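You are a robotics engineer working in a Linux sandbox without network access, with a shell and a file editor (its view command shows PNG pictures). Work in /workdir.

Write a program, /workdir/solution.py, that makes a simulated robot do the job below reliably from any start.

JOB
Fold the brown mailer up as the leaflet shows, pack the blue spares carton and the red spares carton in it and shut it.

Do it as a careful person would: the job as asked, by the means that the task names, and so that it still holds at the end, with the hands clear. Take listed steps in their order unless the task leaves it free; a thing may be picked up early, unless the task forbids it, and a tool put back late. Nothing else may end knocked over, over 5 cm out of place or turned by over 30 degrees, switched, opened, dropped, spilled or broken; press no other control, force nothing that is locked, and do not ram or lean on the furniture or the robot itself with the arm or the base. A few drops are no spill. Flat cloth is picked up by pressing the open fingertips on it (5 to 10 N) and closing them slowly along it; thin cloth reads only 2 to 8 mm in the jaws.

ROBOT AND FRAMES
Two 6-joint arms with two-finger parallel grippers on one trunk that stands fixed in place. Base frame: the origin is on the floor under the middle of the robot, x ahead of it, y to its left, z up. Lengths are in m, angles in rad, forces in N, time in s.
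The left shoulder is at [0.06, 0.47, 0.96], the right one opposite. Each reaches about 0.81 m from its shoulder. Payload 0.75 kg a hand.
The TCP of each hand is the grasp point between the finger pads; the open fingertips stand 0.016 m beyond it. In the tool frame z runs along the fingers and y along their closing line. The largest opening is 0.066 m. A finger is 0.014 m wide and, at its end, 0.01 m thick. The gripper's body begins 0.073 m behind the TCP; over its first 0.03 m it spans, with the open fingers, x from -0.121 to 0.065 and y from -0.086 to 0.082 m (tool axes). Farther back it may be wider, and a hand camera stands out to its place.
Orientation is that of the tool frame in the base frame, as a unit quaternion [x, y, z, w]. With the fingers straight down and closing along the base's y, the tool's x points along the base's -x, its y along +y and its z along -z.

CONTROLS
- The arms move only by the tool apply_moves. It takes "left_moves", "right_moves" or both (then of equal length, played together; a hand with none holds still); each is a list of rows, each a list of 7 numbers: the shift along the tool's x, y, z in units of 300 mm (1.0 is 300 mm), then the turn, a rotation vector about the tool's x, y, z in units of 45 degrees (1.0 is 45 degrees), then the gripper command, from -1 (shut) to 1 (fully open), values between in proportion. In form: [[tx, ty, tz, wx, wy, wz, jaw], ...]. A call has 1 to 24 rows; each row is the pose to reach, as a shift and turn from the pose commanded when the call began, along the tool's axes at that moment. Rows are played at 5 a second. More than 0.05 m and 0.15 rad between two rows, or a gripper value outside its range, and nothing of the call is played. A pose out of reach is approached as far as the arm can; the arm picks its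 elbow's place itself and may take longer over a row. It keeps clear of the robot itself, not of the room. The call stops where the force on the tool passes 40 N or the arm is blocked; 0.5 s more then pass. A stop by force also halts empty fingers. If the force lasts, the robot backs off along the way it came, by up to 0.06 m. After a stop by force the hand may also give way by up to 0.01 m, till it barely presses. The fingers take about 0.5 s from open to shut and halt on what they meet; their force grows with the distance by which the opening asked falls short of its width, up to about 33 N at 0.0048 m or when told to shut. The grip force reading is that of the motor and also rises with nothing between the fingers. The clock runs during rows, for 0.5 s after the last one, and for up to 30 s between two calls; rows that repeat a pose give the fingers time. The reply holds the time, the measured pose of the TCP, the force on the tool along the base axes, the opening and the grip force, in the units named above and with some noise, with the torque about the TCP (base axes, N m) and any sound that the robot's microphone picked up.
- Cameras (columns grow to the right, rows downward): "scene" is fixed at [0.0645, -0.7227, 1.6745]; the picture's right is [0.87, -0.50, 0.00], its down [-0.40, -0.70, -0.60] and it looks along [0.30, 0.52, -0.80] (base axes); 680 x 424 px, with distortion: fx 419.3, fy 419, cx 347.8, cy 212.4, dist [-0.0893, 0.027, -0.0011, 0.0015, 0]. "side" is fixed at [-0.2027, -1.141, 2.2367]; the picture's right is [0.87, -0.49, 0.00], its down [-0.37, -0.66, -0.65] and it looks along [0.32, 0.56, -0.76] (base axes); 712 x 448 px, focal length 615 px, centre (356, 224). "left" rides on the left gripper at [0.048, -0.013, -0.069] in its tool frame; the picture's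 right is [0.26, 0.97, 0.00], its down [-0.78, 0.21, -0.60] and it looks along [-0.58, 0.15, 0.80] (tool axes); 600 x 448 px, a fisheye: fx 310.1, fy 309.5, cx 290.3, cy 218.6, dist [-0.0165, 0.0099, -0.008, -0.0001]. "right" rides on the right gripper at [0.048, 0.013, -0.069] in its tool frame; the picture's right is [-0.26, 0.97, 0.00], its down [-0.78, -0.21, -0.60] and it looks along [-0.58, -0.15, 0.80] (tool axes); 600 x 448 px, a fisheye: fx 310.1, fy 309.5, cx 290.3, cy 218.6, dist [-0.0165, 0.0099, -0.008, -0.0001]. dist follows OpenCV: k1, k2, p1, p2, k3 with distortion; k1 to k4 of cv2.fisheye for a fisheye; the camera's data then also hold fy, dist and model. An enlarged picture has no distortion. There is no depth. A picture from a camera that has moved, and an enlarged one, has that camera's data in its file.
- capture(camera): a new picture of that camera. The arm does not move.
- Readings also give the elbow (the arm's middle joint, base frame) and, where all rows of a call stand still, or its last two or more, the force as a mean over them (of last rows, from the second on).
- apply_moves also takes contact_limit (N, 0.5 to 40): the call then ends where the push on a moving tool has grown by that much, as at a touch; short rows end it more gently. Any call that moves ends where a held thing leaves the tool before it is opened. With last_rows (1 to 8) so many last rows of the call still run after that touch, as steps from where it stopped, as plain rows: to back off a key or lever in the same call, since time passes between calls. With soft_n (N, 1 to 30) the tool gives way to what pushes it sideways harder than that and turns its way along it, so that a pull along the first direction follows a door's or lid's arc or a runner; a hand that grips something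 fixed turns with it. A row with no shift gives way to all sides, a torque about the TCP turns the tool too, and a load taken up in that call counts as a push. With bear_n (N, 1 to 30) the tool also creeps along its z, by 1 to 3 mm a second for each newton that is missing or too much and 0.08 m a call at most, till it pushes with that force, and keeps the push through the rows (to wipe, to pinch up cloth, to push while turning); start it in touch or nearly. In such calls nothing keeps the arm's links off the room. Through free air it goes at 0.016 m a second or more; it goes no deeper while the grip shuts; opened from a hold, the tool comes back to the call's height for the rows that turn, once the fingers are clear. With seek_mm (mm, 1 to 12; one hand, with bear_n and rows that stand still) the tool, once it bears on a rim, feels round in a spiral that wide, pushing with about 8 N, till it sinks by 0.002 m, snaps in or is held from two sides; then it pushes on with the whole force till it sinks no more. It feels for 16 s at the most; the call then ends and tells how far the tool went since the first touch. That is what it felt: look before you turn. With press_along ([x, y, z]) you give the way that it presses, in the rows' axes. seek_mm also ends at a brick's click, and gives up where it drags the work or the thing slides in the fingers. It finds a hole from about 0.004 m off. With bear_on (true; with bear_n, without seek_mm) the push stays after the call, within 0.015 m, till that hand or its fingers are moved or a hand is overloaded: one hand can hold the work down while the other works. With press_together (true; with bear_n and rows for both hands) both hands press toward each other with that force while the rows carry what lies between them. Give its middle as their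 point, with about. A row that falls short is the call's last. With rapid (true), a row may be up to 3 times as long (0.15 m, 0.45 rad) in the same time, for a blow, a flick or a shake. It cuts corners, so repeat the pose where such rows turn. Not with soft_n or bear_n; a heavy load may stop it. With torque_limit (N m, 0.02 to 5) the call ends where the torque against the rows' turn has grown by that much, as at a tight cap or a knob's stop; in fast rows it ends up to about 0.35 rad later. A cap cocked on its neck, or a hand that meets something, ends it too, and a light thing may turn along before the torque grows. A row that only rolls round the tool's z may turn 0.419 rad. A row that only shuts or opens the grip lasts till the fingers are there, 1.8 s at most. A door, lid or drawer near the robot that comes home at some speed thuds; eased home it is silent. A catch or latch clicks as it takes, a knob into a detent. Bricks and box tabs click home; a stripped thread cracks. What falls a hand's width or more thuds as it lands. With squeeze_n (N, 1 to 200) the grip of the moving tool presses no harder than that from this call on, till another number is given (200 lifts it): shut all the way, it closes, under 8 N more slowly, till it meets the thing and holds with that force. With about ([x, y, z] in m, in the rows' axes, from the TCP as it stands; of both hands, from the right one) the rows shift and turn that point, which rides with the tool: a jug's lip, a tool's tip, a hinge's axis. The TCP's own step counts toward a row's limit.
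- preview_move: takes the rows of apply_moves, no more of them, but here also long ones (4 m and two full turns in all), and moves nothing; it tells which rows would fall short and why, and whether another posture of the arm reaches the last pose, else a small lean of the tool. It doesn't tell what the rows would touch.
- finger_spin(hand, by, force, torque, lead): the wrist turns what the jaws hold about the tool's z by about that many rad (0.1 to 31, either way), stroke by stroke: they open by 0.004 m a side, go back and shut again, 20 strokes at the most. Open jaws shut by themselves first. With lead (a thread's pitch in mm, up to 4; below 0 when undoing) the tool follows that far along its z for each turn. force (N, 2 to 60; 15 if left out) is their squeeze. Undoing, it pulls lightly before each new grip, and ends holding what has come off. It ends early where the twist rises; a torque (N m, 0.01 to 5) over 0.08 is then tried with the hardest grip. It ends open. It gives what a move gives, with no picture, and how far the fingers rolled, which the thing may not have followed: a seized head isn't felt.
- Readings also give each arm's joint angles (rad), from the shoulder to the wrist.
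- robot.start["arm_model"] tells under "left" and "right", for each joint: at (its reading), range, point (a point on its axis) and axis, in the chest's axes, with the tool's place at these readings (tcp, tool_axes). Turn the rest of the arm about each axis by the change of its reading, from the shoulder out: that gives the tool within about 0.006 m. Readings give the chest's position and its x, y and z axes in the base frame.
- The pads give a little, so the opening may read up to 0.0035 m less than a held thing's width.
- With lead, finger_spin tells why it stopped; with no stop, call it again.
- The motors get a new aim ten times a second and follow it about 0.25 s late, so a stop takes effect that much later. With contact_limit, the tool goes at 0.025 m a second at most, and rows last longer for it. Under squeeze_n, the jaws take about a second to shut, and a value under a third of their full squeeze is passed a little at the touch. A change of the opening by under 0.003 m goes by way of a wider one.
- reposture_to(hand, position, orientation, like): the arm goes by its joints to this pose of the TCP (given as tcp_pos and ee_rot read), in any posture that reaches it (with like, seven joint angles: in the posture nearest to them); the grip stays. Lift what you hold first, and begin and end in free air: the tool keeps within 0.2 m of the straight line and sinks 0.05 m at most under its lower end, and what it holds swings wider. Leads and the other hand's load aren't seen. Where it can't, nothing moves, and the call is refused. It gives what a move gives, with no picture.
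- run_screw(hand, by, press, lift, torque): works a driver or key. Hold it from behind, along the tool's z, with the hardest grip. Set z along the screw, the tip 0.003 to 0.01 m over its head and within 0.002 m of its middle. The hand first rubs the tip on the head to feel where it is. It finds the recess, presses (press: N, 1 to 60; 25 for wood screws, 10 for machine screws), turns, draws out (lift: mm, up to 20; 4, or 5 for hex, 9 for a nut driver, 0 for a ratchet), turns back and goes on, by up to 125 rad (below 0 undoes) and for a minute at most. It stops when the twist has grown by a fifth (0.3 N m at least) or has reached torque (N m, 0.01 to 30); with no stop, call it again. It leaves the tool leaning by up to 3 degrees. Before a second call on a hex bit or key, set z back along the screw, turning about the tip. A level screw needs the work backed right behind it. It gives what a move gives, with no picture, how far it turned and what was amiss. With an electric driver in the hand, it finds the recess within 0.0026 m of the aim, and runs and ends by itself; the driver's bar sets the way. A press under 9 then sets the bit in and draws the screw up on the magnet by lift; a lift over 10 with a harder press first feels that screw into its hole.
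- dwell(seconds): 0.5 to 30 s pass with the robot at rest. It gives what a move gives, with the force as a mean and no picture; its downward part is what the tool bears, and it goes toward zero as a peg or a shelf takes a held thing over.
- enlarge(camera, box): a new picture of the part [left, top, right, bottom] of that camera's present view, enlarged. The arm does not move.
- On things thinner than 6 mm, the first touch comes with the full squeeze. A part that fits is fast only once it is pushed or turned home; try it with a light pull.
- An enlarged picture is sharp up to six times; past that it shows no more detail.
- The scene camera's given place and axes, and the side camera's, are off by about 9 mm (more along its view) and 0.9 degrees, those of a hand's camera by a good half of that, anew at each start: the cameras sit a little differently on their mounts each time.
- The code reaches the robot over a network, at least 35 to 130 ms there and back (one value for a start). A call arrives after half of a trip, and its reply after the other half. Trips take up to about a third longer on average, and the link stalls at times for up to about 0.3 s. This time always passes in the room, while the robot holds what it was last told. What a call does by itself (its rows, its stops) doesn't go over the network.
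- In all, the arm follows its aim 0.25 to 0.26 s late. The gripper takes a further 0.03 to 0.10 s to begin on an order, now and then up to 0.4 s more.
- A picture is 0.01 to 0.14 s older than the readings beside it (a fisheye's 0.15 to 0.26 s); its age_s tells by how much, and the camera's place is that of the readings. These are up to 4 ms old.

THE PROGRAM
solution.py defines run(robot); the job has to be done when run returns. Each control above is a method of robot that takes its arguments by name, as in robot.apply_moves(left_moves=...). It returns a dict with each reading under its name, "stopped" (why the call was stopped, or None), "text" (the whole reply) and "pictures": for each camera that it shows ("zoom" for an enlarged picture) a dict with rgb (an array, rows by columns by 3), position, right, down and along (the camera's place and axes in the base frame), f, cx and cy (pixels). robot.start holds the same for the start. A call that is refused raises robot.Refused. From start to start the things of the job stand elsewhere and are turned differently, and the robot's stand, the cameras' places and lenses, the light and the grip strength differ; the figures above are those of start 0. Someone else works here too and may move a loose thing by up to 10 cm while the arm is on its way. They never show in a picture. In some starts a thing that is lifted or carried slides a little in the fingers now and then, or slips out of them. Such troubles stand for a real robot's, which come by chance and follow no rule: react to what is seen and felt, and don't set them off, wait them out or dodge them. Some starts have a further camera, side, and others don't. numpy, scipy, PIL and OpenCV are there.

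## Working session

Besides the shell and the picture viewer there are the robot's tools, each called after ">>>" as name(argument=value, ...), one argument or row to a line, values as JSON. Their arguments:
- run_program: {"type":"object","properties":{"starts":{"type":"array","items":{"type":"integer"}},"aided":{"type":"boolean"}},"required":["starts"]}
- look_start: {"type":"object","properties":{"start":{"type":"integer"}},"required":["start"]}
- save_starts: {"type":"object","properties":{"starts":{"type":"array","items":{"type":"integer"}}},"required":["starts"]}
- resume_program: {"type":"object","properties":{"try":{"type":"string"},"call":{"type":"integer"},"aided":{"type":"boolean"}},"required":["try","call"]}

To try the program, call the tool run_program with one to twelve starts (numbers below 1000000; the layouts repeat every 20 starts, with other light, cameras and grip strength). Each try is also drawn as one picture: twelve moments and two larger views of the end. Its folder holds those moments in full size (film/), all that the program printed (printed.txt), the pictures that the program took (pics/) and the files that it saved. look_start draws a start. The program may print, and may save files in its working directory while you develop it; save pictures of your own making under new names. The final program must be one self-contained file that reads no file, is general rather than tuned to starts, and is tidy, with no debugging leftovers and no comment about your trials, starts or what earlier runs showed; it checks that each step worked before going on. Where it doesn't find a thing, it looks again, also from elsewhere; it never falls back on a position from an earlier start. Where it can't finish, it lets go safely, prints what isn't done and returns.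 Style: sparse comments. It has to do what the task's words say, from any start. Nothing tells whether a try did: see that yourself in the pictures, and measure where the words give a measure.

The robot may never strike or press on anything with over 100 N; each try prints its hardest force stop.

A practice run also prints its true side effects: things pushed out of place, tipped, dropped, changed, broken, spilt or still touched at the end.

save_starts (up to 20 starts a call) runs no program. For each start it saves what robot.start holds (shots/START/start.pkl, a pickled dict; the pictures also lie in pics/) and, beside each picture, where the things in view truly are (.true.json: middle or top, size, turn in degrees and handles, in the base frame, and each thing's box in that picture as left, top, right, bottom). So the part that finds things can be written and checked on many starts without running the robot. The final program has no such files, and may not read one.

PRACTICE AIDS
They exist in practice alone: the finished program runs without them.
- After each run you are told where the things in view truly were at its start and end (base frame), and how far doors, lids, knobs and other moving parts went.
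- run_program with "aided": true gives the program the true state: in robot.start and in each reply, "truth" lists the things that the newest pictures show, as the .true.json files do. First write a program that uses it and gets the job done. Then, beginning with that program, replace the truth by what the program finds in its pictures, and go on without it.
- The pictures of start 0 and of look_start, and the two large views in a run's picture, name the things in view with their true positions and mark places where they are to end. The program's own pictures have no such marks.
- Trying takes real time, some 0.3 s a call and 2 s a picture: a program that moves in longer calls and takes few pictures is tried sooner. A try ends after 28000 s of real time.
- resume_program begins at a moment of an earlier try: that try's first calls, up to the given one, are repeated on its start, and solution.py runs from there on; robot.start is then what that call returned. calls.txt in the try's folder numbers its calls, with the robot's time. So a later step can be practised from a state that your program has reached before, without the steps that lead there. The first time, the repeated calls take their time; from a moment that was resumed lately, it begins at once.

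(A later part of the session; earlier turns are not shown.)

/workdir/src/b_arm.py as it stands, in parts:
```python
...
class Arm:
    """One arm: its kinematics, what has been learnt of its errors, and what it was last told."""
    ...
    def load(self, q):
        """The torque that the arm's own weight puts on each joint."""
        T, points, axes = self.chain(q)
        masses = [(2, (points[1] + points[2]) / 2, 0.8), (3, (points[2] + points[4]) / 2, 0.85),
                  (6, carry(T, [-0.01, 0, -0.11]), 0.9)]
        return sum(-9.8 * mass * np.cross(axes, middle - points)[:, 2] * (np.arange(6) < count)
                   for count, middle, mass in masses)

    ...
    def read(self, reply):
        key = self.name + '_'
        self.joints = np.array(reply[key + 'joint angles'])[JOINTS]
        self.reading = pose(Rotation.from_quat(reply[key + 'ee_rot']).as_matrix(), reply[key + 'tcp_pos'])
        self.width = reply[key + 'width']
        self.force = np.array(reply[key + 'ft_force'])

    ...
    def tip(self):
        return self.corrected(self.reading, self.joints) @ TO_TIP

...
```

```bash
cd /workdir; for f in dev/h.py dev/f.py dev/all.py dev/dry.py dev/dry2.py dev/grip.py dev/mk.sh dev/l.sh dev/m.py; do echo "#### $f"; cat $f; done
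```

```text
#### dev/h.py
# ---- dev harness
import pickle, time as _time
LOG=open('log.txt','a')
def log(*a):
    f=lambda x: np.round(x,1).tolist() if isinstance(x,np.ndarray) else (round(float(x),2) if isinstance(x,(float,np.floating)) else x)
    print(*[f(x) for x in a],file=LOG,flush=True)
SHORT={'front wall':'F','back wall':'B','lid':'Lid','tuck flap':'T','lid tuck':'T','left':'l','right':'r','front ear':'FE','back ear':'BE','outer wall':'O','wall top':'Tp','inner wall':'I','lid wing':'W'}
def short(n):
    n=n.replace('brown mailer ','')
    for k in sorted(SHORT,key=len,reverse=True): n=n.replace(k,SHORT[k])
    return n.replace(' ','')
class Spy:
    def __init__(s,robot): s.r=robot; s.start=robot.start; s.Refused=robot.Refused; s.n=0; s.truth={}; s.pics=[]; s.t=0; s.tt=-1; s.moved=True
    def __getattr__(s,name):
        def call(**kw):
            s.n+=1; r=getattr(s.r,name)(**kw); s.t=r.get('time',s.t)
            if r.get('truth'):
                if s.t!=s.tt and name in('capture','enlarge') and s.moved: s.truth={}; s.moved=False
                if name in('capture','enlarge'): s.truth.update({short(t['name']):t for t in r['truth']})
                else: s.truth={short(t['name']):t for t in r['truth']}; s.moved=True
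            if name in('apply_moves','reposture_to'):
                extra=[l for l in r['text'].split('\n') if not l.startswith(('stops so far','time','left_','right_','chest','left joints','right joints'))]
                if extra: log('   TEXT',s.n,' | '.join(extra)[:300])
            return r
        return call
def tstr(job):
    T=job.robot.truth; m=T.get('brownmailer')
    out=' '.join('%s=%d'%(k,round(t['now'])) for k,t in sorted(T.items()) if 'now' in t and abs(t['now'])>1.5)
    if m and job.place is not None:
        out+='  | box err %.0f %.0f %.1f tilt %s'%(*((np.array(m['centre'][:2])-job.place[:2])*1000),np.degrees(wrap(np.radians(m['yaw']+90)-job.place[2])),m['tilt'])
    return out
def watch(job,name,at=None,size=0.5,cam='scene'):
    at=getattr(job,'focus',(30,0,50)) if at is None else at; size=getattr(job,'size',size)
    S=job.cams[cam]; P=carry(job.base,np.array(at)/1000); uv=S.pixels(P); w=size*S.focal/np.linalg.norm(P-S.pose[:3,3])/2
    Hh,W=S.light.shape
    p=job.robot.enlarge(camera=cam,box=[int(b) for b in (max(0,uv[0]-w),max(0,uv[1]-w*.62),min(W,uv[0]+w),min(Hh,uv[1]+w*.62))])['pictures']['zoom']
    cv2.imwrite(name+'.png',p['rgb'][:,:,::-1]); job.lastpic=name
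def hand(job,side,name):
    S=job.see(side); cv2.imwrite(name+'.png',S.lens['rgb'][:,:,::-1]); pickle.dump((S.lens,S.pose,job.robot.truth,job.place,job.table),open(name+'.pkl','wb')); log('##',name,job.robot.n,tstr(job)); return S
def st(job,side,tag=''):
    a=job.arm[side]; B=job.base[:3,:3]
    log('  ',tag,a.name[0],'tip',job.where(side),'err',B.T@(a.tip-a.aim)[:3,3]*1000,'F',B.T@a.force,'w',a.width*1000,'q',np.degrees(a.joints).round().astype(int).tolist())
def sa(job,side,tag=''):
    a=job.arm[side]; B=job.base[:3,:3]
    log('  ',job.__dict__.pop('lastpic',''),tag,a.name[0],job.where(side),'e',B.T@(a.tip-a.aim)[:3,3]*1000,'w',a.width*1000,'g',job.reply.get(a.name+'_finger_force'),tstr(job))
def snap(job):
    m=job.robot.truth.get('brownmailer')
    if m: job.place=np.array([*m['centre'][:2],np.radians(m['yaw']+90)])
def save(job,name):
    d={k:v for k,v in job.__dict__.items() if k not in('robot','arm','cams','sights')}; d['way_out']={s:[tuple(p) for p in w] for s,w in job.way_out.items()}
    pickle.dump((d,{s:a.__dict__ for s,a in job.arm.items()},{k:c.lens for k,c in job.cams.items()},job.robot.n),open('ck_'+name+'.pkl','wb')); log('CHECKPOINT',name,'call',job.robot.n,'t',job.robot.t)
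def begin(robot,cls):
    job=cls(Spy(robot)); job.cams={k:Sight(p) for k,p in robot.start['pictures'].items()}; return job
def load(robot,cls,run,name):
    import glob
    d,arms,cams,n=pickle.load(open(glob.glob('/workdir/runs/%s*/ck_%s.pkl'%(run,name))[0],'rb'))
    job=cls.__new__(cls); job.__dict__.update(d); job.robot=Spy(robot); job.robot.n=n; job.arm={}
    for s,a in arms.items(): job.arm[s]=Arm.__new__(Arm); job.arm[s].push=np.zeros(3); job.arm[s].astray=False; job.arm[s].__dict__.update(a)
    job.way_out={s:[Waypoint(*p) for p in w] for s,w in d.get('way_out',{1:[],-1:[]}).items()}
    job.cams={k:Sight(p) for k,p in cams.items()}; return job
KEYS={'F':'front','B':'back','Lid':'lid','T':'tuck'}
for _s,_c in((LEFT,'l'),(RIGHT,'r')):
    for _k,_n in dict(FE='front ear',BE='back ear',O='outer',Tp='top',I='inner',W='wing').items(): KEYS[_c+_k]=(_n,_s)
def tang(job):
    for k,t in job.robot.truth.items():
        if k in KEYS: job.angles[KEYS[k]]=t['now']
def loc(job,name,*sides):
    S=[]
    for s in sides:
        S.append(job.see(s)); tang(job); cv2.imwrite(name+NAME[s][0]+'.png',S[-1].lens['rgb'][:,:,::-1])
    pickle.dump(([(x.lens,x.pose) for x in S],dict(job.angles),job.place,job.table,job.robot.truth),open(name+'.pkl','wb'))
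    free=[n for n in ('back',) if job.angles.get(n,0)>5 and 'B' not in job.robot.truth]; best=None
    for b in ((0,-12,12) if free else (0,)):
        A=lambda x:{**job.angles,**{n:job.angles[n]+b+a for n,a in zip(free,x[3:])}}
        build=lambda x:(PATTERN.fold(flat_pose(*(job.place+x[:3]),job.table),A(x)),[None]*len(S))
        d,_=refine(S,build,[.01,.01,.08]+[8]*len(free),(20,12,8,5,3)); g=[agreement(x,build(d)[0]) for x in S]
        if best is None or sum(a for a,_ in g)>best[0]: best=(sum(a for a,_ in g),d,A(d),g)
    _,d,job.angles,g=best; d=d[:3]; job.place=job.place+d
    log('##',name,job.robot.n,'moved',d*[1000,1000,57.3],g,'back',job.angles.get('back',0.),tstr(job))
DRY=False
def look(j,name,*sides):
    loc(j,name,*sides)
def chain(B,L,T,r=209.5):
    p=np.array([51.5,1.5]); a=0
    for ang,ln in ((B,58.1),(L,99.8),(T,51.6)):
        a+=ang; d=min(ln,r); p=p+d*np.array([cosd(a),sind(a)]); r-=d
        if r<=0: break
    return p,a
def touch(j,P,n,R,force=0,step=30,jaw=None):
    n=np.array(n,float); k=R.T@n
    tip=np.array(P)+1.5*n+R@np.array([7*np.tanh(k[0]*6),9*np.tanh(k[1]*6),0])
    return j.at(*tip,R,jaw,step,-force*n)
def run_way(j,side,way,n=4,tag=''):
    for k in range(0,len(way),n):
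        j.move({side:way[k:k+n]}); sa(j,side,tag)
def sweep(*a): pass
#### dev/f.py
INV={v:k for k,v in KEYS.items()}
TRUE={}
def cstr(j):
    o=''
    for c in CARTONS:
        t=j.robot.truth.get(c+'sparescarton')
        if t: o+=' %s[%.0f %.0f %.0f %.0f t%s]'%(c[0],*np.array(t['centre'])*1000,t['yaw'],t.get('tilt'))
    return o
class Dev(Job):
    k=0; fakes={}
    def trace(j,side,tag,pic=False):
        if DRY: return
        if pic:
            j.k+=1; mine=tag in('slid','grasp','carry')
            watch(j,'w%03d'%j.k,at=j.where(side) if mine else None,size=.3 if mine else .45)
        sa(j,side,tag+(cstr(j) if pic and mine else ''))
    def observe(j,*sides,unsure={}):
        if DRY:
            j.sights=[]
            for n,(a,b) in unsure.items(): j.angles[n]=j.fake(n)
            return True
        j.k+=1; watch(j,'w%03d'%j.k,size=.5); before=(dict(j.angles),j.place); t=_time.process_time()
        ok=super().observe(*sides,unsure=unsure); name='o%03d'%j.k; T=j.robot.truth
        for s,x in zip(sides,j.sights): cv2.imwrite(name+NAME[s][0]+'.png',x.lens['rgb'][:,:,::-1])
        pickle.dump(([(x.lens,x.pose) for x in j.sights],before[0],before[1],j.table,T,unsure,set(j.locked)),open(name+'.pkl','wb'))
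        m=T.get('brownmailer'); err=' err %.0f %.0f %.0f'%(*((np.array(m['centre'][:2])-j.place[:2])*1000),np.degrees(wrap(np.radians(m['yaw']+90)-j.place[2])))+(' TILT%s'%m['tilt'] if m['tilt'] else '') if m else ''
        show=[n for n in KEYS.values() if n not in j.locked or abs(T.get(INV[n],{'now':j.angles[n]})['now']-j.angles[n])>5]
        log('##',name,j.robot.n,'OK' if ok else 'BAD','%.2f'%j.share,'at',(j.place*[1000,1000,57.3]).round().astype(int).tolist(),'moved',(apart(before[1],j.place)*[1000,1000,57.3]).round().astype(int).tolist(),err,' '.join('%s=%d%s'%(INV[n],round(a),'(%d)'%T[INV[n]]['now'] if INV[n] in T and abs(T[INV[n]]['now']-a)>3.5 else '') for n,a in sorted([(n,j.angles.get(n,0)) for n in show],key=lambda x:INV[x[0]]) if abs(a)>2.5 or abs(T.get(INV[n],{'now':0})['now'])>3.5))
        return ok
    def note_carton(j,colour,sights):
        if DRY: j.cartons.setdefault(colour,TRUE[colour]); return True
        ok=super().note_carton(colour,sights); t=j.robot.truth.get(colour+'sparescarton'); j.k+=1
        if len(sights)==1: cv2.imwrite('c%03d.png'%j.k,sights[0].lens['rgb'][:,:,::-1])
        pickle.dump(([(x.lens,x.pose) for x in sights],colour,j.place,j.table,dict(j.angles),t),open('c%03d.pkl'%j.k,'wb'))
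        log('   c%03d'%j.k,colour,ok,*(((j.cartons[colour]*[1000,1000,57.3]).round(),)if ok else()),'true',t and (np.array(t['centre'])*1000,t['yaw'],t.get('tilt')))
        return ok
    def go(j,first=None,last=None):
        names=[s.__name__ for s in j.steps()]
        for s in j.steps()[names.index(first) if first else 0:names.index(last)+1 if last else None]:
            if s.__name__ not in(first,'get_ready'): save(j,s.__name__)
            log('==',s.__name__)
            try: s()
            except Failed as e:
                log('FAILED',str(e),'t',j.robot.t); print('FAILED',s.__name__,e); return False
        log('DONE t',j.robot.t,'calls',j.robot.n); return True
for _n in('drag','shift','slide','stow','find_carton','lift_lid','lift_front','fold_front','fold_back','fold_ear','right_wall','lift_side','roll_side','pinch_side','fold_wing','tuck_in','shut_lid'):
    def _w(n):
        f=getattr(Job,n)
        def g(j,*a): log(' >',n,*[x*1000 if isinstance(x,np.ndarray) else x for x in a]); return f(j,*a)
        return g
    setattr(Dev,_n,_w(_n))
def dev(robot,run,name):
    j=load(robot,Dev,run,name); j.sights=[]
    for k,v in dict(locked=set(),cartons={},hold=None).items(): j.__dict__.setdefault(k,v)
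    return j
#### dev/all.py
def run(robot):
    j=begin(robot,Dev); j.go()
#### dev/dry.py
"""dry run of solution.py: reach, wrist posture, clearances. usage: dry.py [x y yaw]"""
import os,sys,pickle; os.chdir('/workdir/v')
exec(open('/workdir/solution.py').read()); exec(open('/workdir/dev/grip.py').read())
DRY=True
_g=np.mgrid[-110:262:4,-218:219:4].reshape(2,-1).T/1000; _g=np.column_stack([_g,np.zeros(len(_g))]); _o=PATTERN.panel_at(_g)
CP=np.vstack([_g[_o>=0],PATTERN.points]); CO=np.r_[_o[_o>=0],PATTERN.owners]
def boxdist(P,b):
    lo=np.array(b[0::2]); hi=np.array(b[1::2]); d=np.maximum(lo-P,P-hi)
    return np.where((d<0).all(1),d.max(1),np.linalg.norm(np.maximum(d,0),axis=1))
def boxpts(b,n=5): return np.stack(np.meshgrid(*[np.linspace(b[2*k],b[2*k+1],max(2,int((b[2*k+1]-b[2*k])/12)+2)) for k in range(3)]),-1).reshape(-1,3)
def parts(jaw): return {**BODY,**fingers((jaw+1)*33)}
def nm(n): return n if isinstance(n,str) else NAME[n[1]][0]+'.'+n[0]
def card_gap(j,T,jaw,angles=None,which=None):
    poses=PATTERN.fold(j.base,j.angles if angles is None else angles); M=poses[CO]; P=np.einsum('nij,nj->ni',M[:,:3,:3],CP)+M[:,:3,3]
    Q=carry(inverse(T),P)*1000; out=[]
    for n,b in parts(jaw).items():
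        if which and not which(n): continue
        d=boxdist(Q,b); k=d.argmin(); out.append((round(d[k]-1.5),n,nm(PATTERN.names[CO[k]])))
    return min(out)
def hand_gap(Ta,ja,Tb,jb):
    P=np.vstack([boxpts(b) for b in parts(ja).values()]); Q=carry(inverse(Tb)@Ta,P/1000)*1000
    return min((round(boxdist(Q,b).min()),n) for n,b in parts(jb).items())
def play(j,rows,**o):
    n=max(len(r) for r in rows.values()); hh=(999,); rep={}
    for k in range(n):
        cur={s:(j.arm[s].trace[min(k,len(j.arm[s].trace)-1)] if s in rows and j.arm[s].trace else (j.arm[s].q,j.arm[s].jaw)) for s in SIDES}
        T={s:j.arm[s].forward(cur[s][0]+j.arm[s].offsets) for s in SIDES}
        hh=min(hh,hand_gap(T[LEFT],cur[LEFT][1],T[RIGHT],cur[RIGHT][1]))
        for s in rows:
            P=carry(T[s],np.vstack([boxpts(b) for b in BODY.values()])/1000)
            rep.setdefault(s,[]).append((cur[s][0],card_gap(j,T[s],cur[s][1],which=lambda n:n in BODY),card_gap(j,T[s],cur[s][1],which=lambda n:n not in BODY),P[:,2].min()-j.table,np.min(P[P[:,2]<.85,0],initial=.99)))
    txt=''
    for s,r in rep.items():
        Q=np.degrees([x[0] for x in r]); a=j.arm[s]
        txt+=' | %s ->%s q3>%d q4 %d..%d q5>%d q6 %d..%d body%s fing%s z%d x%.2f'%(NAME[s][0],((inverse(j.base)@a.aim)[:3,3]*1000).round().astype(int).tolist(),Q[:,2].min(),Q[:,3].min(),Q[:,3].max(),np.abs(Q[:,4]).min(),Q[:,5].min(),Q[:,5].max(),min(x[1] for x in r),min(x[2] for x in r),min(x[3] for x in r)*1000,min(x[4] for x in r))
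        a.sent=rows[s][-1][0] if rows[s][-1] else a.sent; a.joints=a.q.copy(); a.reading=a.forward(a.q); a.width=(a.jaw+1)*.033; a.trace=[]
    print('%2d hh%d'%(n,hh[0])+txt.replace("'",'').replace(', ',',')); j.reply={'stopped':None,'text':''}; return True
_rows=Arm.rows; _cmd=Arm.command
def command(a,q):
    a.trace=getattr(a,'trace',[])+[(q,a.jaw)]; return _cmd(a,q)
Arm.command=command; Arm.trace=[]; Hands.play=play; Hands.settle=lambda *a,**k:None
def jump(j,side,tip,like=None):
    a=j.arm[side]; q0=a.q; q,m=a.solve(tip,a.q if like is None else like); assert m<.002,'jump out of reach'
    for k in range(1,11): a.command(q0+(q-q0)*k/10)
    a.aim=tip; print('J',end=''); play(j,{side:[0]*10})
Hands.jump=jump
def sweep(j,side,key,lo,hi):
    a=j.arm[side]; T=a.forward(a.q+a.offsets)
    print('   sweep',NAME[side],key,min((card_gap(j,T,a.jaw,{**j.angles,KEYS[key]:x},lambda n:n in BODY),x) for x in range(lo,hi+1,4)),min((card_gap(j,T,a.jaw,{**j.angles,KEYS[key]:x},lambda n:n not in BODY and not n.endswith('0')),x) for x in range(lo,hi+1,4)))
def _no(*a,**k): pass
watch=hand=st=sa=save=loc=snap=_no
log=lambda *a:print('   #',*a)
_load=load
def load(robot,cls,run,name):
    j=_load(robot,cls,run,name)
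    if len(sys.argv)>3: j.place=np.array([float(sys.argv[1]),float(sys.argv[2]),np.radians(float(sys.argv[3]))])
    return j
class Fake:
    start=pickle.load(open('/workdir/shots/19/start.pkl','rb')); Refused=Exception
if __name__=='__main__': run(Fake())
#### dev/dry2.py
"""dry run of the whole job on saved starts. usage: dry2.py start [v]"""
import sys,json,glob
A=sys.argv[1:]; sys.argv=sys.argv[:1]; __name__='x'
exec(open('/workdir/dev/dry.py').read())
def truth(s):
    T={}
    for f in glob.glob('/workdir/shots/%d/**/*.true.json'%s,recursive=True):
        d=json.load(open(f)); d=d if isinstance(d,list) else d.get('things',d)
        for t in d: T[t['name']]=t
    return T
def fake(j,n):
    k=n if isinstance(n,str) else n[0]; a=j.angles.get(n,0)
    return {'back':25 if a<16 else 86 if a<50 else 76 if j.angles.get(('back ear',RIGHT),0)<50 or j.last=='fold_ear' else 87,'front':30 if a<16 else 87 if j.last!='fold_ear' else 72,'front ear':96,'back ear':93,'outer':18,'wing':101,'tuck':103}[k]
Dev.fake=fake; Dev.capture=Dev.see=lambda *a:None
VERB='v' in A; _play=play; _log=log
def log(*a):
    if a[0]==' >': J.last=a[1]
    if VERB or a[0] in('FAILED',) or a[1] in('slide','stow','shift') or (a[1]=='drag' and a[3]): print('  #',*[np.round(x).astype(int).tolist() if isinstance(x,np.ndarray) else round(x,2) if isinstance(x,float) else x for x in a])
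def quiet(j,rows,**o):
    for s in rows:
        a=j.arm[s]; a.sent=rows[s][-1][0] if rows[s][-1] else a.sent; a.joints=a.q.copy(); a.reading=a.forward(a.q); a.width=(a.jaw+1)*.033; a.trace=[]
    return True
def play2(j,rows,**o):
    r=(_play if VERB and (len(A)<3 or j.stage in A[2:]) else quiet)(j,rows)
    for s in rows:
        if j.arm[s].jaw==SHUT: j.arm[s].width=.003 if j.last!='stow' else .037
    if j.last=='pinch_side': j.clicks+=1
    return r
Hands.play=play2; play=play2
_stow=Dev.stow
def stow(j,c,side,h,v):
    _stow(j,c,side,h,v); j.cartons[c]=np.r_[carry(j.base,[-.01,v/1000,0])[:2],j.place[2]]
Dev.stow=stow
def main(s,moved=None):
    global J
    T=truth(s); Fake.start=pickle.load(open('/workdir/shots/%d/start.pkl'%s,'rb')); J=j=Dev(Spy(Fake())); j.last=''; j.stage='get_ready'
    for c in CARTONS: t=T[c+' spares carton']; TRUE[c]=np.r_[t['centre'][:2],np.radians(t['yaw'])]
    M=T['brown mailer']; j.place=np.r_[M['centre'][:2],wrap(np.radians(M['yaw']+90))]
    j.find_blank=j.calibrate=lambda:None; print('start',s,j.place.round(2),*[TRUE[c].round(2) for c in CARTONS])
    for st in j.steps():
        j.stage=st.__name__
        if VERB: print('==',j.stage)
        try: st()
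        except Failed as e:
            print('  FAILED',j.stage,j.last,e); break
for s in (range(20) if A[0]=='all' else [int(x) for x in A[0].split(',')]): main(s)
#### dev/grip.py
# boxes in tool frame (mm, TCP origin): x0,x1,y0,y1,z0,z1
BODY={'rail':(-32,32,-86,86,-100,-73),'mid':(-36,36,-35,35,-125,-73),'bigcam':(-121,-68,-24,24,-135,-88),'arm':(-70,-30,-14,14,-130,-100),'smallcam':(38,65,-22,22,-92,-66),'wrist':(-22,22,-28,28,-215,-125)}
def fingers(w):
    out={}
    for s in(1,-1):
        for k,(z0,z1,hx,t) in enumerate([(0,16,7,10),(-20,0,11,14),(-42,-20,17,21),(-73,-42,25,28)]):
            y=sorted([s*w/2,s*(w/2+t)]); out['f%d%d'%(s,k)]=(-hx,hx,*y,z0,z1)
    return out
#### dev/mk.sh
#!/bin/bash
cd /workdir; cat src/[a-y]_*.py dev/h.py dev/f.py dev/$1.py > solution.py; python3 -c "import ast;ast.parse(open('solution.py').read())"; date
#### dev/l.sh
#!/bin/bash
d=$(ls -d /workdir/runs/* | tail -1); echo $d; cat $d/log.txt | cut -c1-${1:-220}; tail -5 $d/printed.txt
#### dev/m.py
import sys,glob,os; sys.path.insert(0,'/workdir/dev')
from mont import *
# usage: m.py run cols scale names...
run=sys.argv[1]
d=sorted(glob.glob('/workdir/runs/*'))[-1] if run=='-' else sorted(glob.glob('/workdir/runs/%s*'%run))[0]
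cols=int(sys.argv[2]); sc=float(sys.argv[3]); ims=[]
for n in sys.argv[4:]:
    for f in sorted(glob.glob(d+'/'+n+'.png')):
        im=cv2.imread(f); im=cv2.resize(im,None,fx=sc,fy=sc,interpolation=cv2.INTER_AREA)
        cv2.putText(im,os.path.basename(f)[:-4],(4,16),0,0.55,(0,0,255),2); ims.append(im)
cv2.imwrite('/workdir/v/m.png',mont(ims,cols)); print(d,len(ims))
```

```bash
cd /workdir; sed -i 's/^BODY=/DBODY=/; s/^def fingers/def dfingers/' dev/grip.py
sed -i 's/\bBODY\b/DBODY/g; s/\bfingers(/dfingers(/g; s/\bhand_gap\b/hh_gap/g' dev/dry.py
sed -i "s/a.aim=tip; print('J',end=''); play(j,{side:\[0\]\*10})/a.aim=tip; a.astray=False; play(j,{side:[0]*10})/" dev/dry.py
grep -n "astray" dev/dry.py; dev/mk.sh all; time python3 dev/dry2.py 19
```

```text
45:    a.aim=tip; a.astray=False; play(j,{side:[0]*10})
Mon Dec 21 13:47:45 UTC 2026
start 19 [0.35 0.02 0.44] [ 0.62 -0.11  2.74] [ 0.52 -0.14 -0.66]
  #  > shift [350, 70, 785]
  #  > stow red -1 -0.66 32
  #  > slide blue -1 0 [490, -110]
  #  > stow blue -1 5.88 -32.0
  #  > shift [375, 60, 140]
real	0m14.250s
user	0m14.327s
sys	0m0.092s
```

```bash
cd /workdir; cp solution.py v/sol_dry.py; (python3 dev/dry2.py 0,1,2,3,4,5,6,7,8,9 > v/dryA.txt 2>&1 &) ; python3 dev/dry2.py 10,11,12,13,14,15,16,17,18 > v/dryB.txt 2>&1; sleep 20; cat v/dryA.txt v/dryB.txt
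```

```text
start 0 [0.39 0.15 0.35] [ 0.54 -0.16  1.55] [ 0.56 -0.    2.76]
  #  > shift [350, 70, 785]
  #  > stow blue -1 1.55 32
  FAILED pack stow a pose is out of reach of the right arm
start 1 [0.38 0.2  0.09] [ 0.55 -0.17 -1.97] [ 0.55 -0.03  1.87]
  #  > shift [350, 70, 785]
  #  > stow blue -1 1.17 32
  FAILED pack stow a pose is out of reach of the right arm
start 2 [0.35 0.13 0.61] [ 0.42 -0.15  0.52] [ 0.58 -0.14  1.69]
  #  > slide blue -1 0 [490, -150]
  #  > shift [350, 70, 785]
  #  > stow blue -1 0.52 32
  #  > slide red -1 0 [510, -140]
  #  > stow red -1 1.69 -32.0
  FAILED pack stow a pose is out of reach of the right arm
start 3 [0.45 0.16 0.33] [ 0.41 -0.14 -0.61] [ 0.63 -0.08  2.69]
  #  > slide blue -1 0 [500, -142]
  FAILED start_back drag a pose is out of reach of the right arm
start 4 [ 0.32  0.09 -0.02] [ 0.46 -0.13  1.71] [ 0.53 -0.17 -1.03]
  #  > slide blue -1 0 [540, -89]
  #  > shift [350, 70, 785]
  #  > stow blue -1 1.71 32
  FAILED pack stow a pose is out of reach of the right arm
start 5 [ 0.34  0.09 -0.03] [ 0.58 -0.12 -2.86] [ 0.49 -0.1   0.61]
  #  > slide red -1 0 [570, -60]
  #  > shift [350, 70, 785]
  #  > slide blue -1 0 [480, -125]
  #  > stow blue -1 0.28 32
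  #  > slide red -1 0 [490, -110]
  #  > stow red -1 0.61 -32.0
  #  > shift [375, 60, 140]
start 6 [0.43 0.15 2.53] [ 0.38 -0.14  1.19] [ 0.56 -0.12 -2.36]
  #  > drag [425, 87, 1581] True
  FAILED start_back drag a pose is out of reach of the right arm
start 7 [0.31 0.06 0.1 ] [ 0.46 -0.13  0.72] [ 0.56 -0.12 -0.09]
  #  > slide blue -1 0 [550, -37]
  #  > shift [350, 70, 785]
  #  > stow red -1 -0.09 32
  #  > slide blue -1 -50 [490, -110]
  #  > stow blue -1 0.72 -32.0
  #  > shift [375, 60, 140]
start 8 [ 0.35  0.13 -0.49] [0.65 0.11 2.83] [ 0.64 -0.07  1.36]
  FAILED start_back drag a pose is out of reach of the right arm
start 9 [ 0.37  0.09 -0.31] [ 0.49 -0.15  1.69] [ 0.57 -0.14  0.33]
  #  > shift [350, 70, 785]
  #  > stow blue -1 1.69 32
  FAILED pack stow a pose is out of reach of the right arm
start 10 [ 0.32 -0.   -0.24] [ 0.67 -0.16  0.1 ] [ 0.49 -0.2   2.58]
  #  > shift [350, 70, 785]
  #  > stow red -1 5.72 32
  #  > slide blue -1 0 [530, -161]
  #  > stow blue -1 0.1 -32.0
  #  > shift [375, 60, 140]
start 11 [ 0.38  0.07 -0.31] [ 0.42 -0.16 -1.59] [ 0.67 -0.19  1.01]
  #  > slide blue -1 0 [480, -163]
  #  > shift [350, 70, 785]
  #  > stow blue -1 1.55 32
  FAILED pack stow a pose is out of reach of the right arm
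start 12 [ 0.4   0.21 -0.07] [ 0.52 -0.1  -1.76] [0.57 0.   2.34]
  #  > shift [350, 70, 785]
  #  > stow blue -1 1.38 32
  FAILED pack stow a pose is out of reach of the right arm
start 13 [0.32 0.03 0.21] [ 0.61 -0.04  0.35] [ 0.58 -0.14 -2.34]
  #  > shift [350, 70, 785]
  #  > stow red -1 0.8 32
  FAILED pack stow a pose is out of reach of the right arm
start 14 [0.39 0.08 2.57] [ 0.56 -0.02  2.04] [ 0.55 -0.15  0.21]
  #  > slide blue -1 0 [620, -70]
  #  > drag [427, 87, 1616] True
  #  > drag [395, 102, 666] True
  FAILED start_back drag a pose is out of reach of the right arm
start 15 [ 0.35  0.13 -0.51] [ 0.46 -0.1  -1.19] [ 0.61 -0.09 -2.76]
  #  > slide blue -1 0 [530, -110]
  FAILED start_back drag a pose is out of reach of the right arm
start 16 [0.32 0.06 0.14] [ 0.68 -0.16 -0.52] [ 0.62 -0.05  3.05]
  #  > shift [350, 70, 785]
  #  > slide blue -1 0 [530, -157]
  #  > stow blue -1 -0.52 32
  #  > slide red -1 0 [490, -110]
  #  > stow red -1 6.2 -32.0
  #  > shift [375, 60, 140]
start 17 [0.37 0.01 2.39] [ 0.59 -0.1  -1.31] [ 0.67 -0.18  0.59]
  #  > drag [420, 87, 1441] True
  FAILED start_back drag a pose is out of reach of the left arm
start 18 [0.39 0.13 0.37] [ 0.57 -0.09  1.2 ] [ 0.68 -0.17  0.87]
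  #  > shift [350, 70, 785]
  #  > stow blue -1 1.2 32
  FAILED pack stow a pose is out of reach of the right arm
```

```bash
cd /workdir; python3 - <<'E'
import re
s=open('dev/dry2.py').read()
s=s.replace("""            print('  FAILED',j.stage,j.last,e); break""","""            import traceback; tb=traceback.extract_tb(e.__traceback__)
            print('  FAILED',j.stage,j.last,e,[(t.name,t.lineno) for t in tb if t.name not in('main','g','until','attempt')][-6:],LASTQ[0]); break""")
s=s.replace("def main(s,","""LASTQ=[None]; _solve=Arm.solve
def solve(a,tip,q):
    r=_solve(a,tip,q); LASTQ[0]=(a.name,tip[:3,3].round(3).tolist(),np.degrees(r[0]).round().astype(int).tolist(),round(r[1],4)); return r
Arm.solve=solve
def main(s,""")
open('dev/dry2.py','w').write(s)
E
python3 - <<'E'
import pickle,numpy as np
s=pickle.load(open('/workdir/shots/19/start.pkl','rb'))
for k in('left','right'): print(np.degrees(s['arm_model'][k]['range']).round().tolist())
E
(python3 dev/dry2.py 0,2,3,6 > v/dryA.txt 2>&1 &) ; python3 dev/dry2.py 8,13,14,15,17 > v/dryB.txt 2>&1; sleep 12; cat v/dryA.txt v/dryB.txt
```

```text
[[-175.0, 175.0], [-104.0, 70.0], [0.0, 0.0], [2.0, 178.0], [-175.0, 175.0], [-105.0, 126.0], [-175.0, 175.0]]
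[[-175.0, 175.0], [-104.0, 70.0], [0.0, 0.0], [2.0, 178.0], [-175.0, 175.0], [-105.0, 126.0], [-175.0, 175.0]]
start 0 [0.39 0.15 0.35] [ 0.54 -0.16  1.55] [ 0.56 -0.    2.76]
  #  > shift [350, 70, 785]
  #  > stow blue -1 1.55 32
  FAILED pack stow a pose is out of reach of the right arm [('pack', 1710), ('stow', 32), ('stow', 1427), ('move', 323), ('rows', 260)] ('right', [0.436, -0.056, 0.824], [48, 38, 77, -1, 50, 173], np.float64(0.0022))
start 2 [0.35 0.13 0.61] [ 0.42 -0.15  0.52] [ 0.58 -0.14  1.69]
  #  > slide blue -1 0 [490, -150]
  #  > shift [350, 70, 785]
  #  > stow blue -1 0.52 32
  #  > slide red -1 0 [510, -140]
  #  > stow red -1 1.69 -32.0
  FAILED pack stow a pose is out of reach of the right arm [('pack', 1710), ('stow', 32), ('stow', 1427), ('move', 323), ('rows', 260)] ('right', [0.437, -0.056, 0.824], [48, 38, 77, -1, 50, 173], np.float64(0.0021))
start 3 [0.45 0.16 0.33] [ 0.41 -0.14 -0.61] [ 0.63 -0.08  2.69]
  #  > slide blue -1 0 [500, -142]
  FAILED start_back drag a pose is out of reach of the right arm [('take_hold', 1517), ('bring', 1535), ('move_on', 1532), ('drag', 1575), ('move', 323), ('rows', 260)] ('right', [0.508, -0.01, 0.758], [42, 68, 31, 14, 69, 110], np.float64(0.0061))
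start 6 [0.43 0.15 2.53] [ 0.38 -0.14  1.19] [ 0.56 -0.12 -2.36]
  #  > drag [425, 87, 1581] True
  FAILED start_back drag a pose is out of reach of the right arm [('bring', 1535), ('move_on', 1532), ('drag', 1575), ('move', 323), ('rows', 249), ('swing', 236)] ('right', [0.486, 0.041, 0.87], [46, 59, 30, 14, 71, 108], np.float64(0.0023))
start 8 [ 0.35  0.13 -0.49] [0.65 0.11 2.83] [ 0.64 -0.07  1.36]
  FAILED start_back drag a pose is out of reach of the right arm [('bring', 1535), ('move_on', 1532), ('drag', 1576), ('tow', 1561), ('move', 323), ('rows', 260)] ('right', [0.28, -0.04, 0.746], [62, 35, 100, 3, 30, -173], np.float64(0.0032))
start 13 [0.32 0.03 0.21] [ 0.61 -0.04  0.35] [ 0.58 -0.14 -2.34]
  #  > shift [350, 70, 785]
  #  > stow red -1 0.8 32
  FAILED pack stow a pose is out of reach of the right arm [('pack', 1710), ('stow', 32), ('stow', 1427), ('move', 323), ('rows', 260)] ('right', [0.436, -0.056, 0.824], [48, 38, 77, -1, 50, 173], np.float64(0.0022))
start 14 [0.39 0.08 2.57] [ 0.56 -0.02  2.04] [ 0.55 -0.15  0.21]
  #  > slide blue -1 0 [620, -70]
  #  > drag [427, 87, 1616] True
  #  > drag [395, 102, 666] True
  FAILED start_back drag a pose is out of reach of the right arm [('take_hold', 1517), ('bring', 1535), ('move_on', 1532), ('drag', 1575), ('move', 323), ('rows', 260)] ('right', [0.498, 0.005, 0.759], [43, 68, 31, 15, 68, 102], np.float64(0.0041))
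start 15 [ 0.35  0.13 -0.51] [ 0.46 -0.1  -1.19] [ 0.61 -0.09 -2.76]
  #  > slide blue -1 0 [530, -110]
  FAILED start_back drag a pose is out of reach of the right arm [('bring', 1535), ('move_on', 1532), ('drag', 1576), ('tow', 1561), ('move', 323), ('rows', 260)] ('right', [0.283, -0.037, 0.746], [62, 36, 100, 2, 31, -173], np.float64(0.0028))
start 17 [0.37 0.01 2.39] [ 0.59 -0.1  -1.31] [ 0.67 -0.18  0.59]
  #  > drag [420, 87, 1441] True
  FAILED start_back drag a pose is out of reach of the left arm [('bring', 1535), ('move_on', 1532), ('drag', 1576), ('tow', 1561), ('move', 323), ('rows', 260)] ('left', [0.25, 0.219, 0.747], [53, 16, 142, -11, 5, -173], np.float64(0.0023))
```

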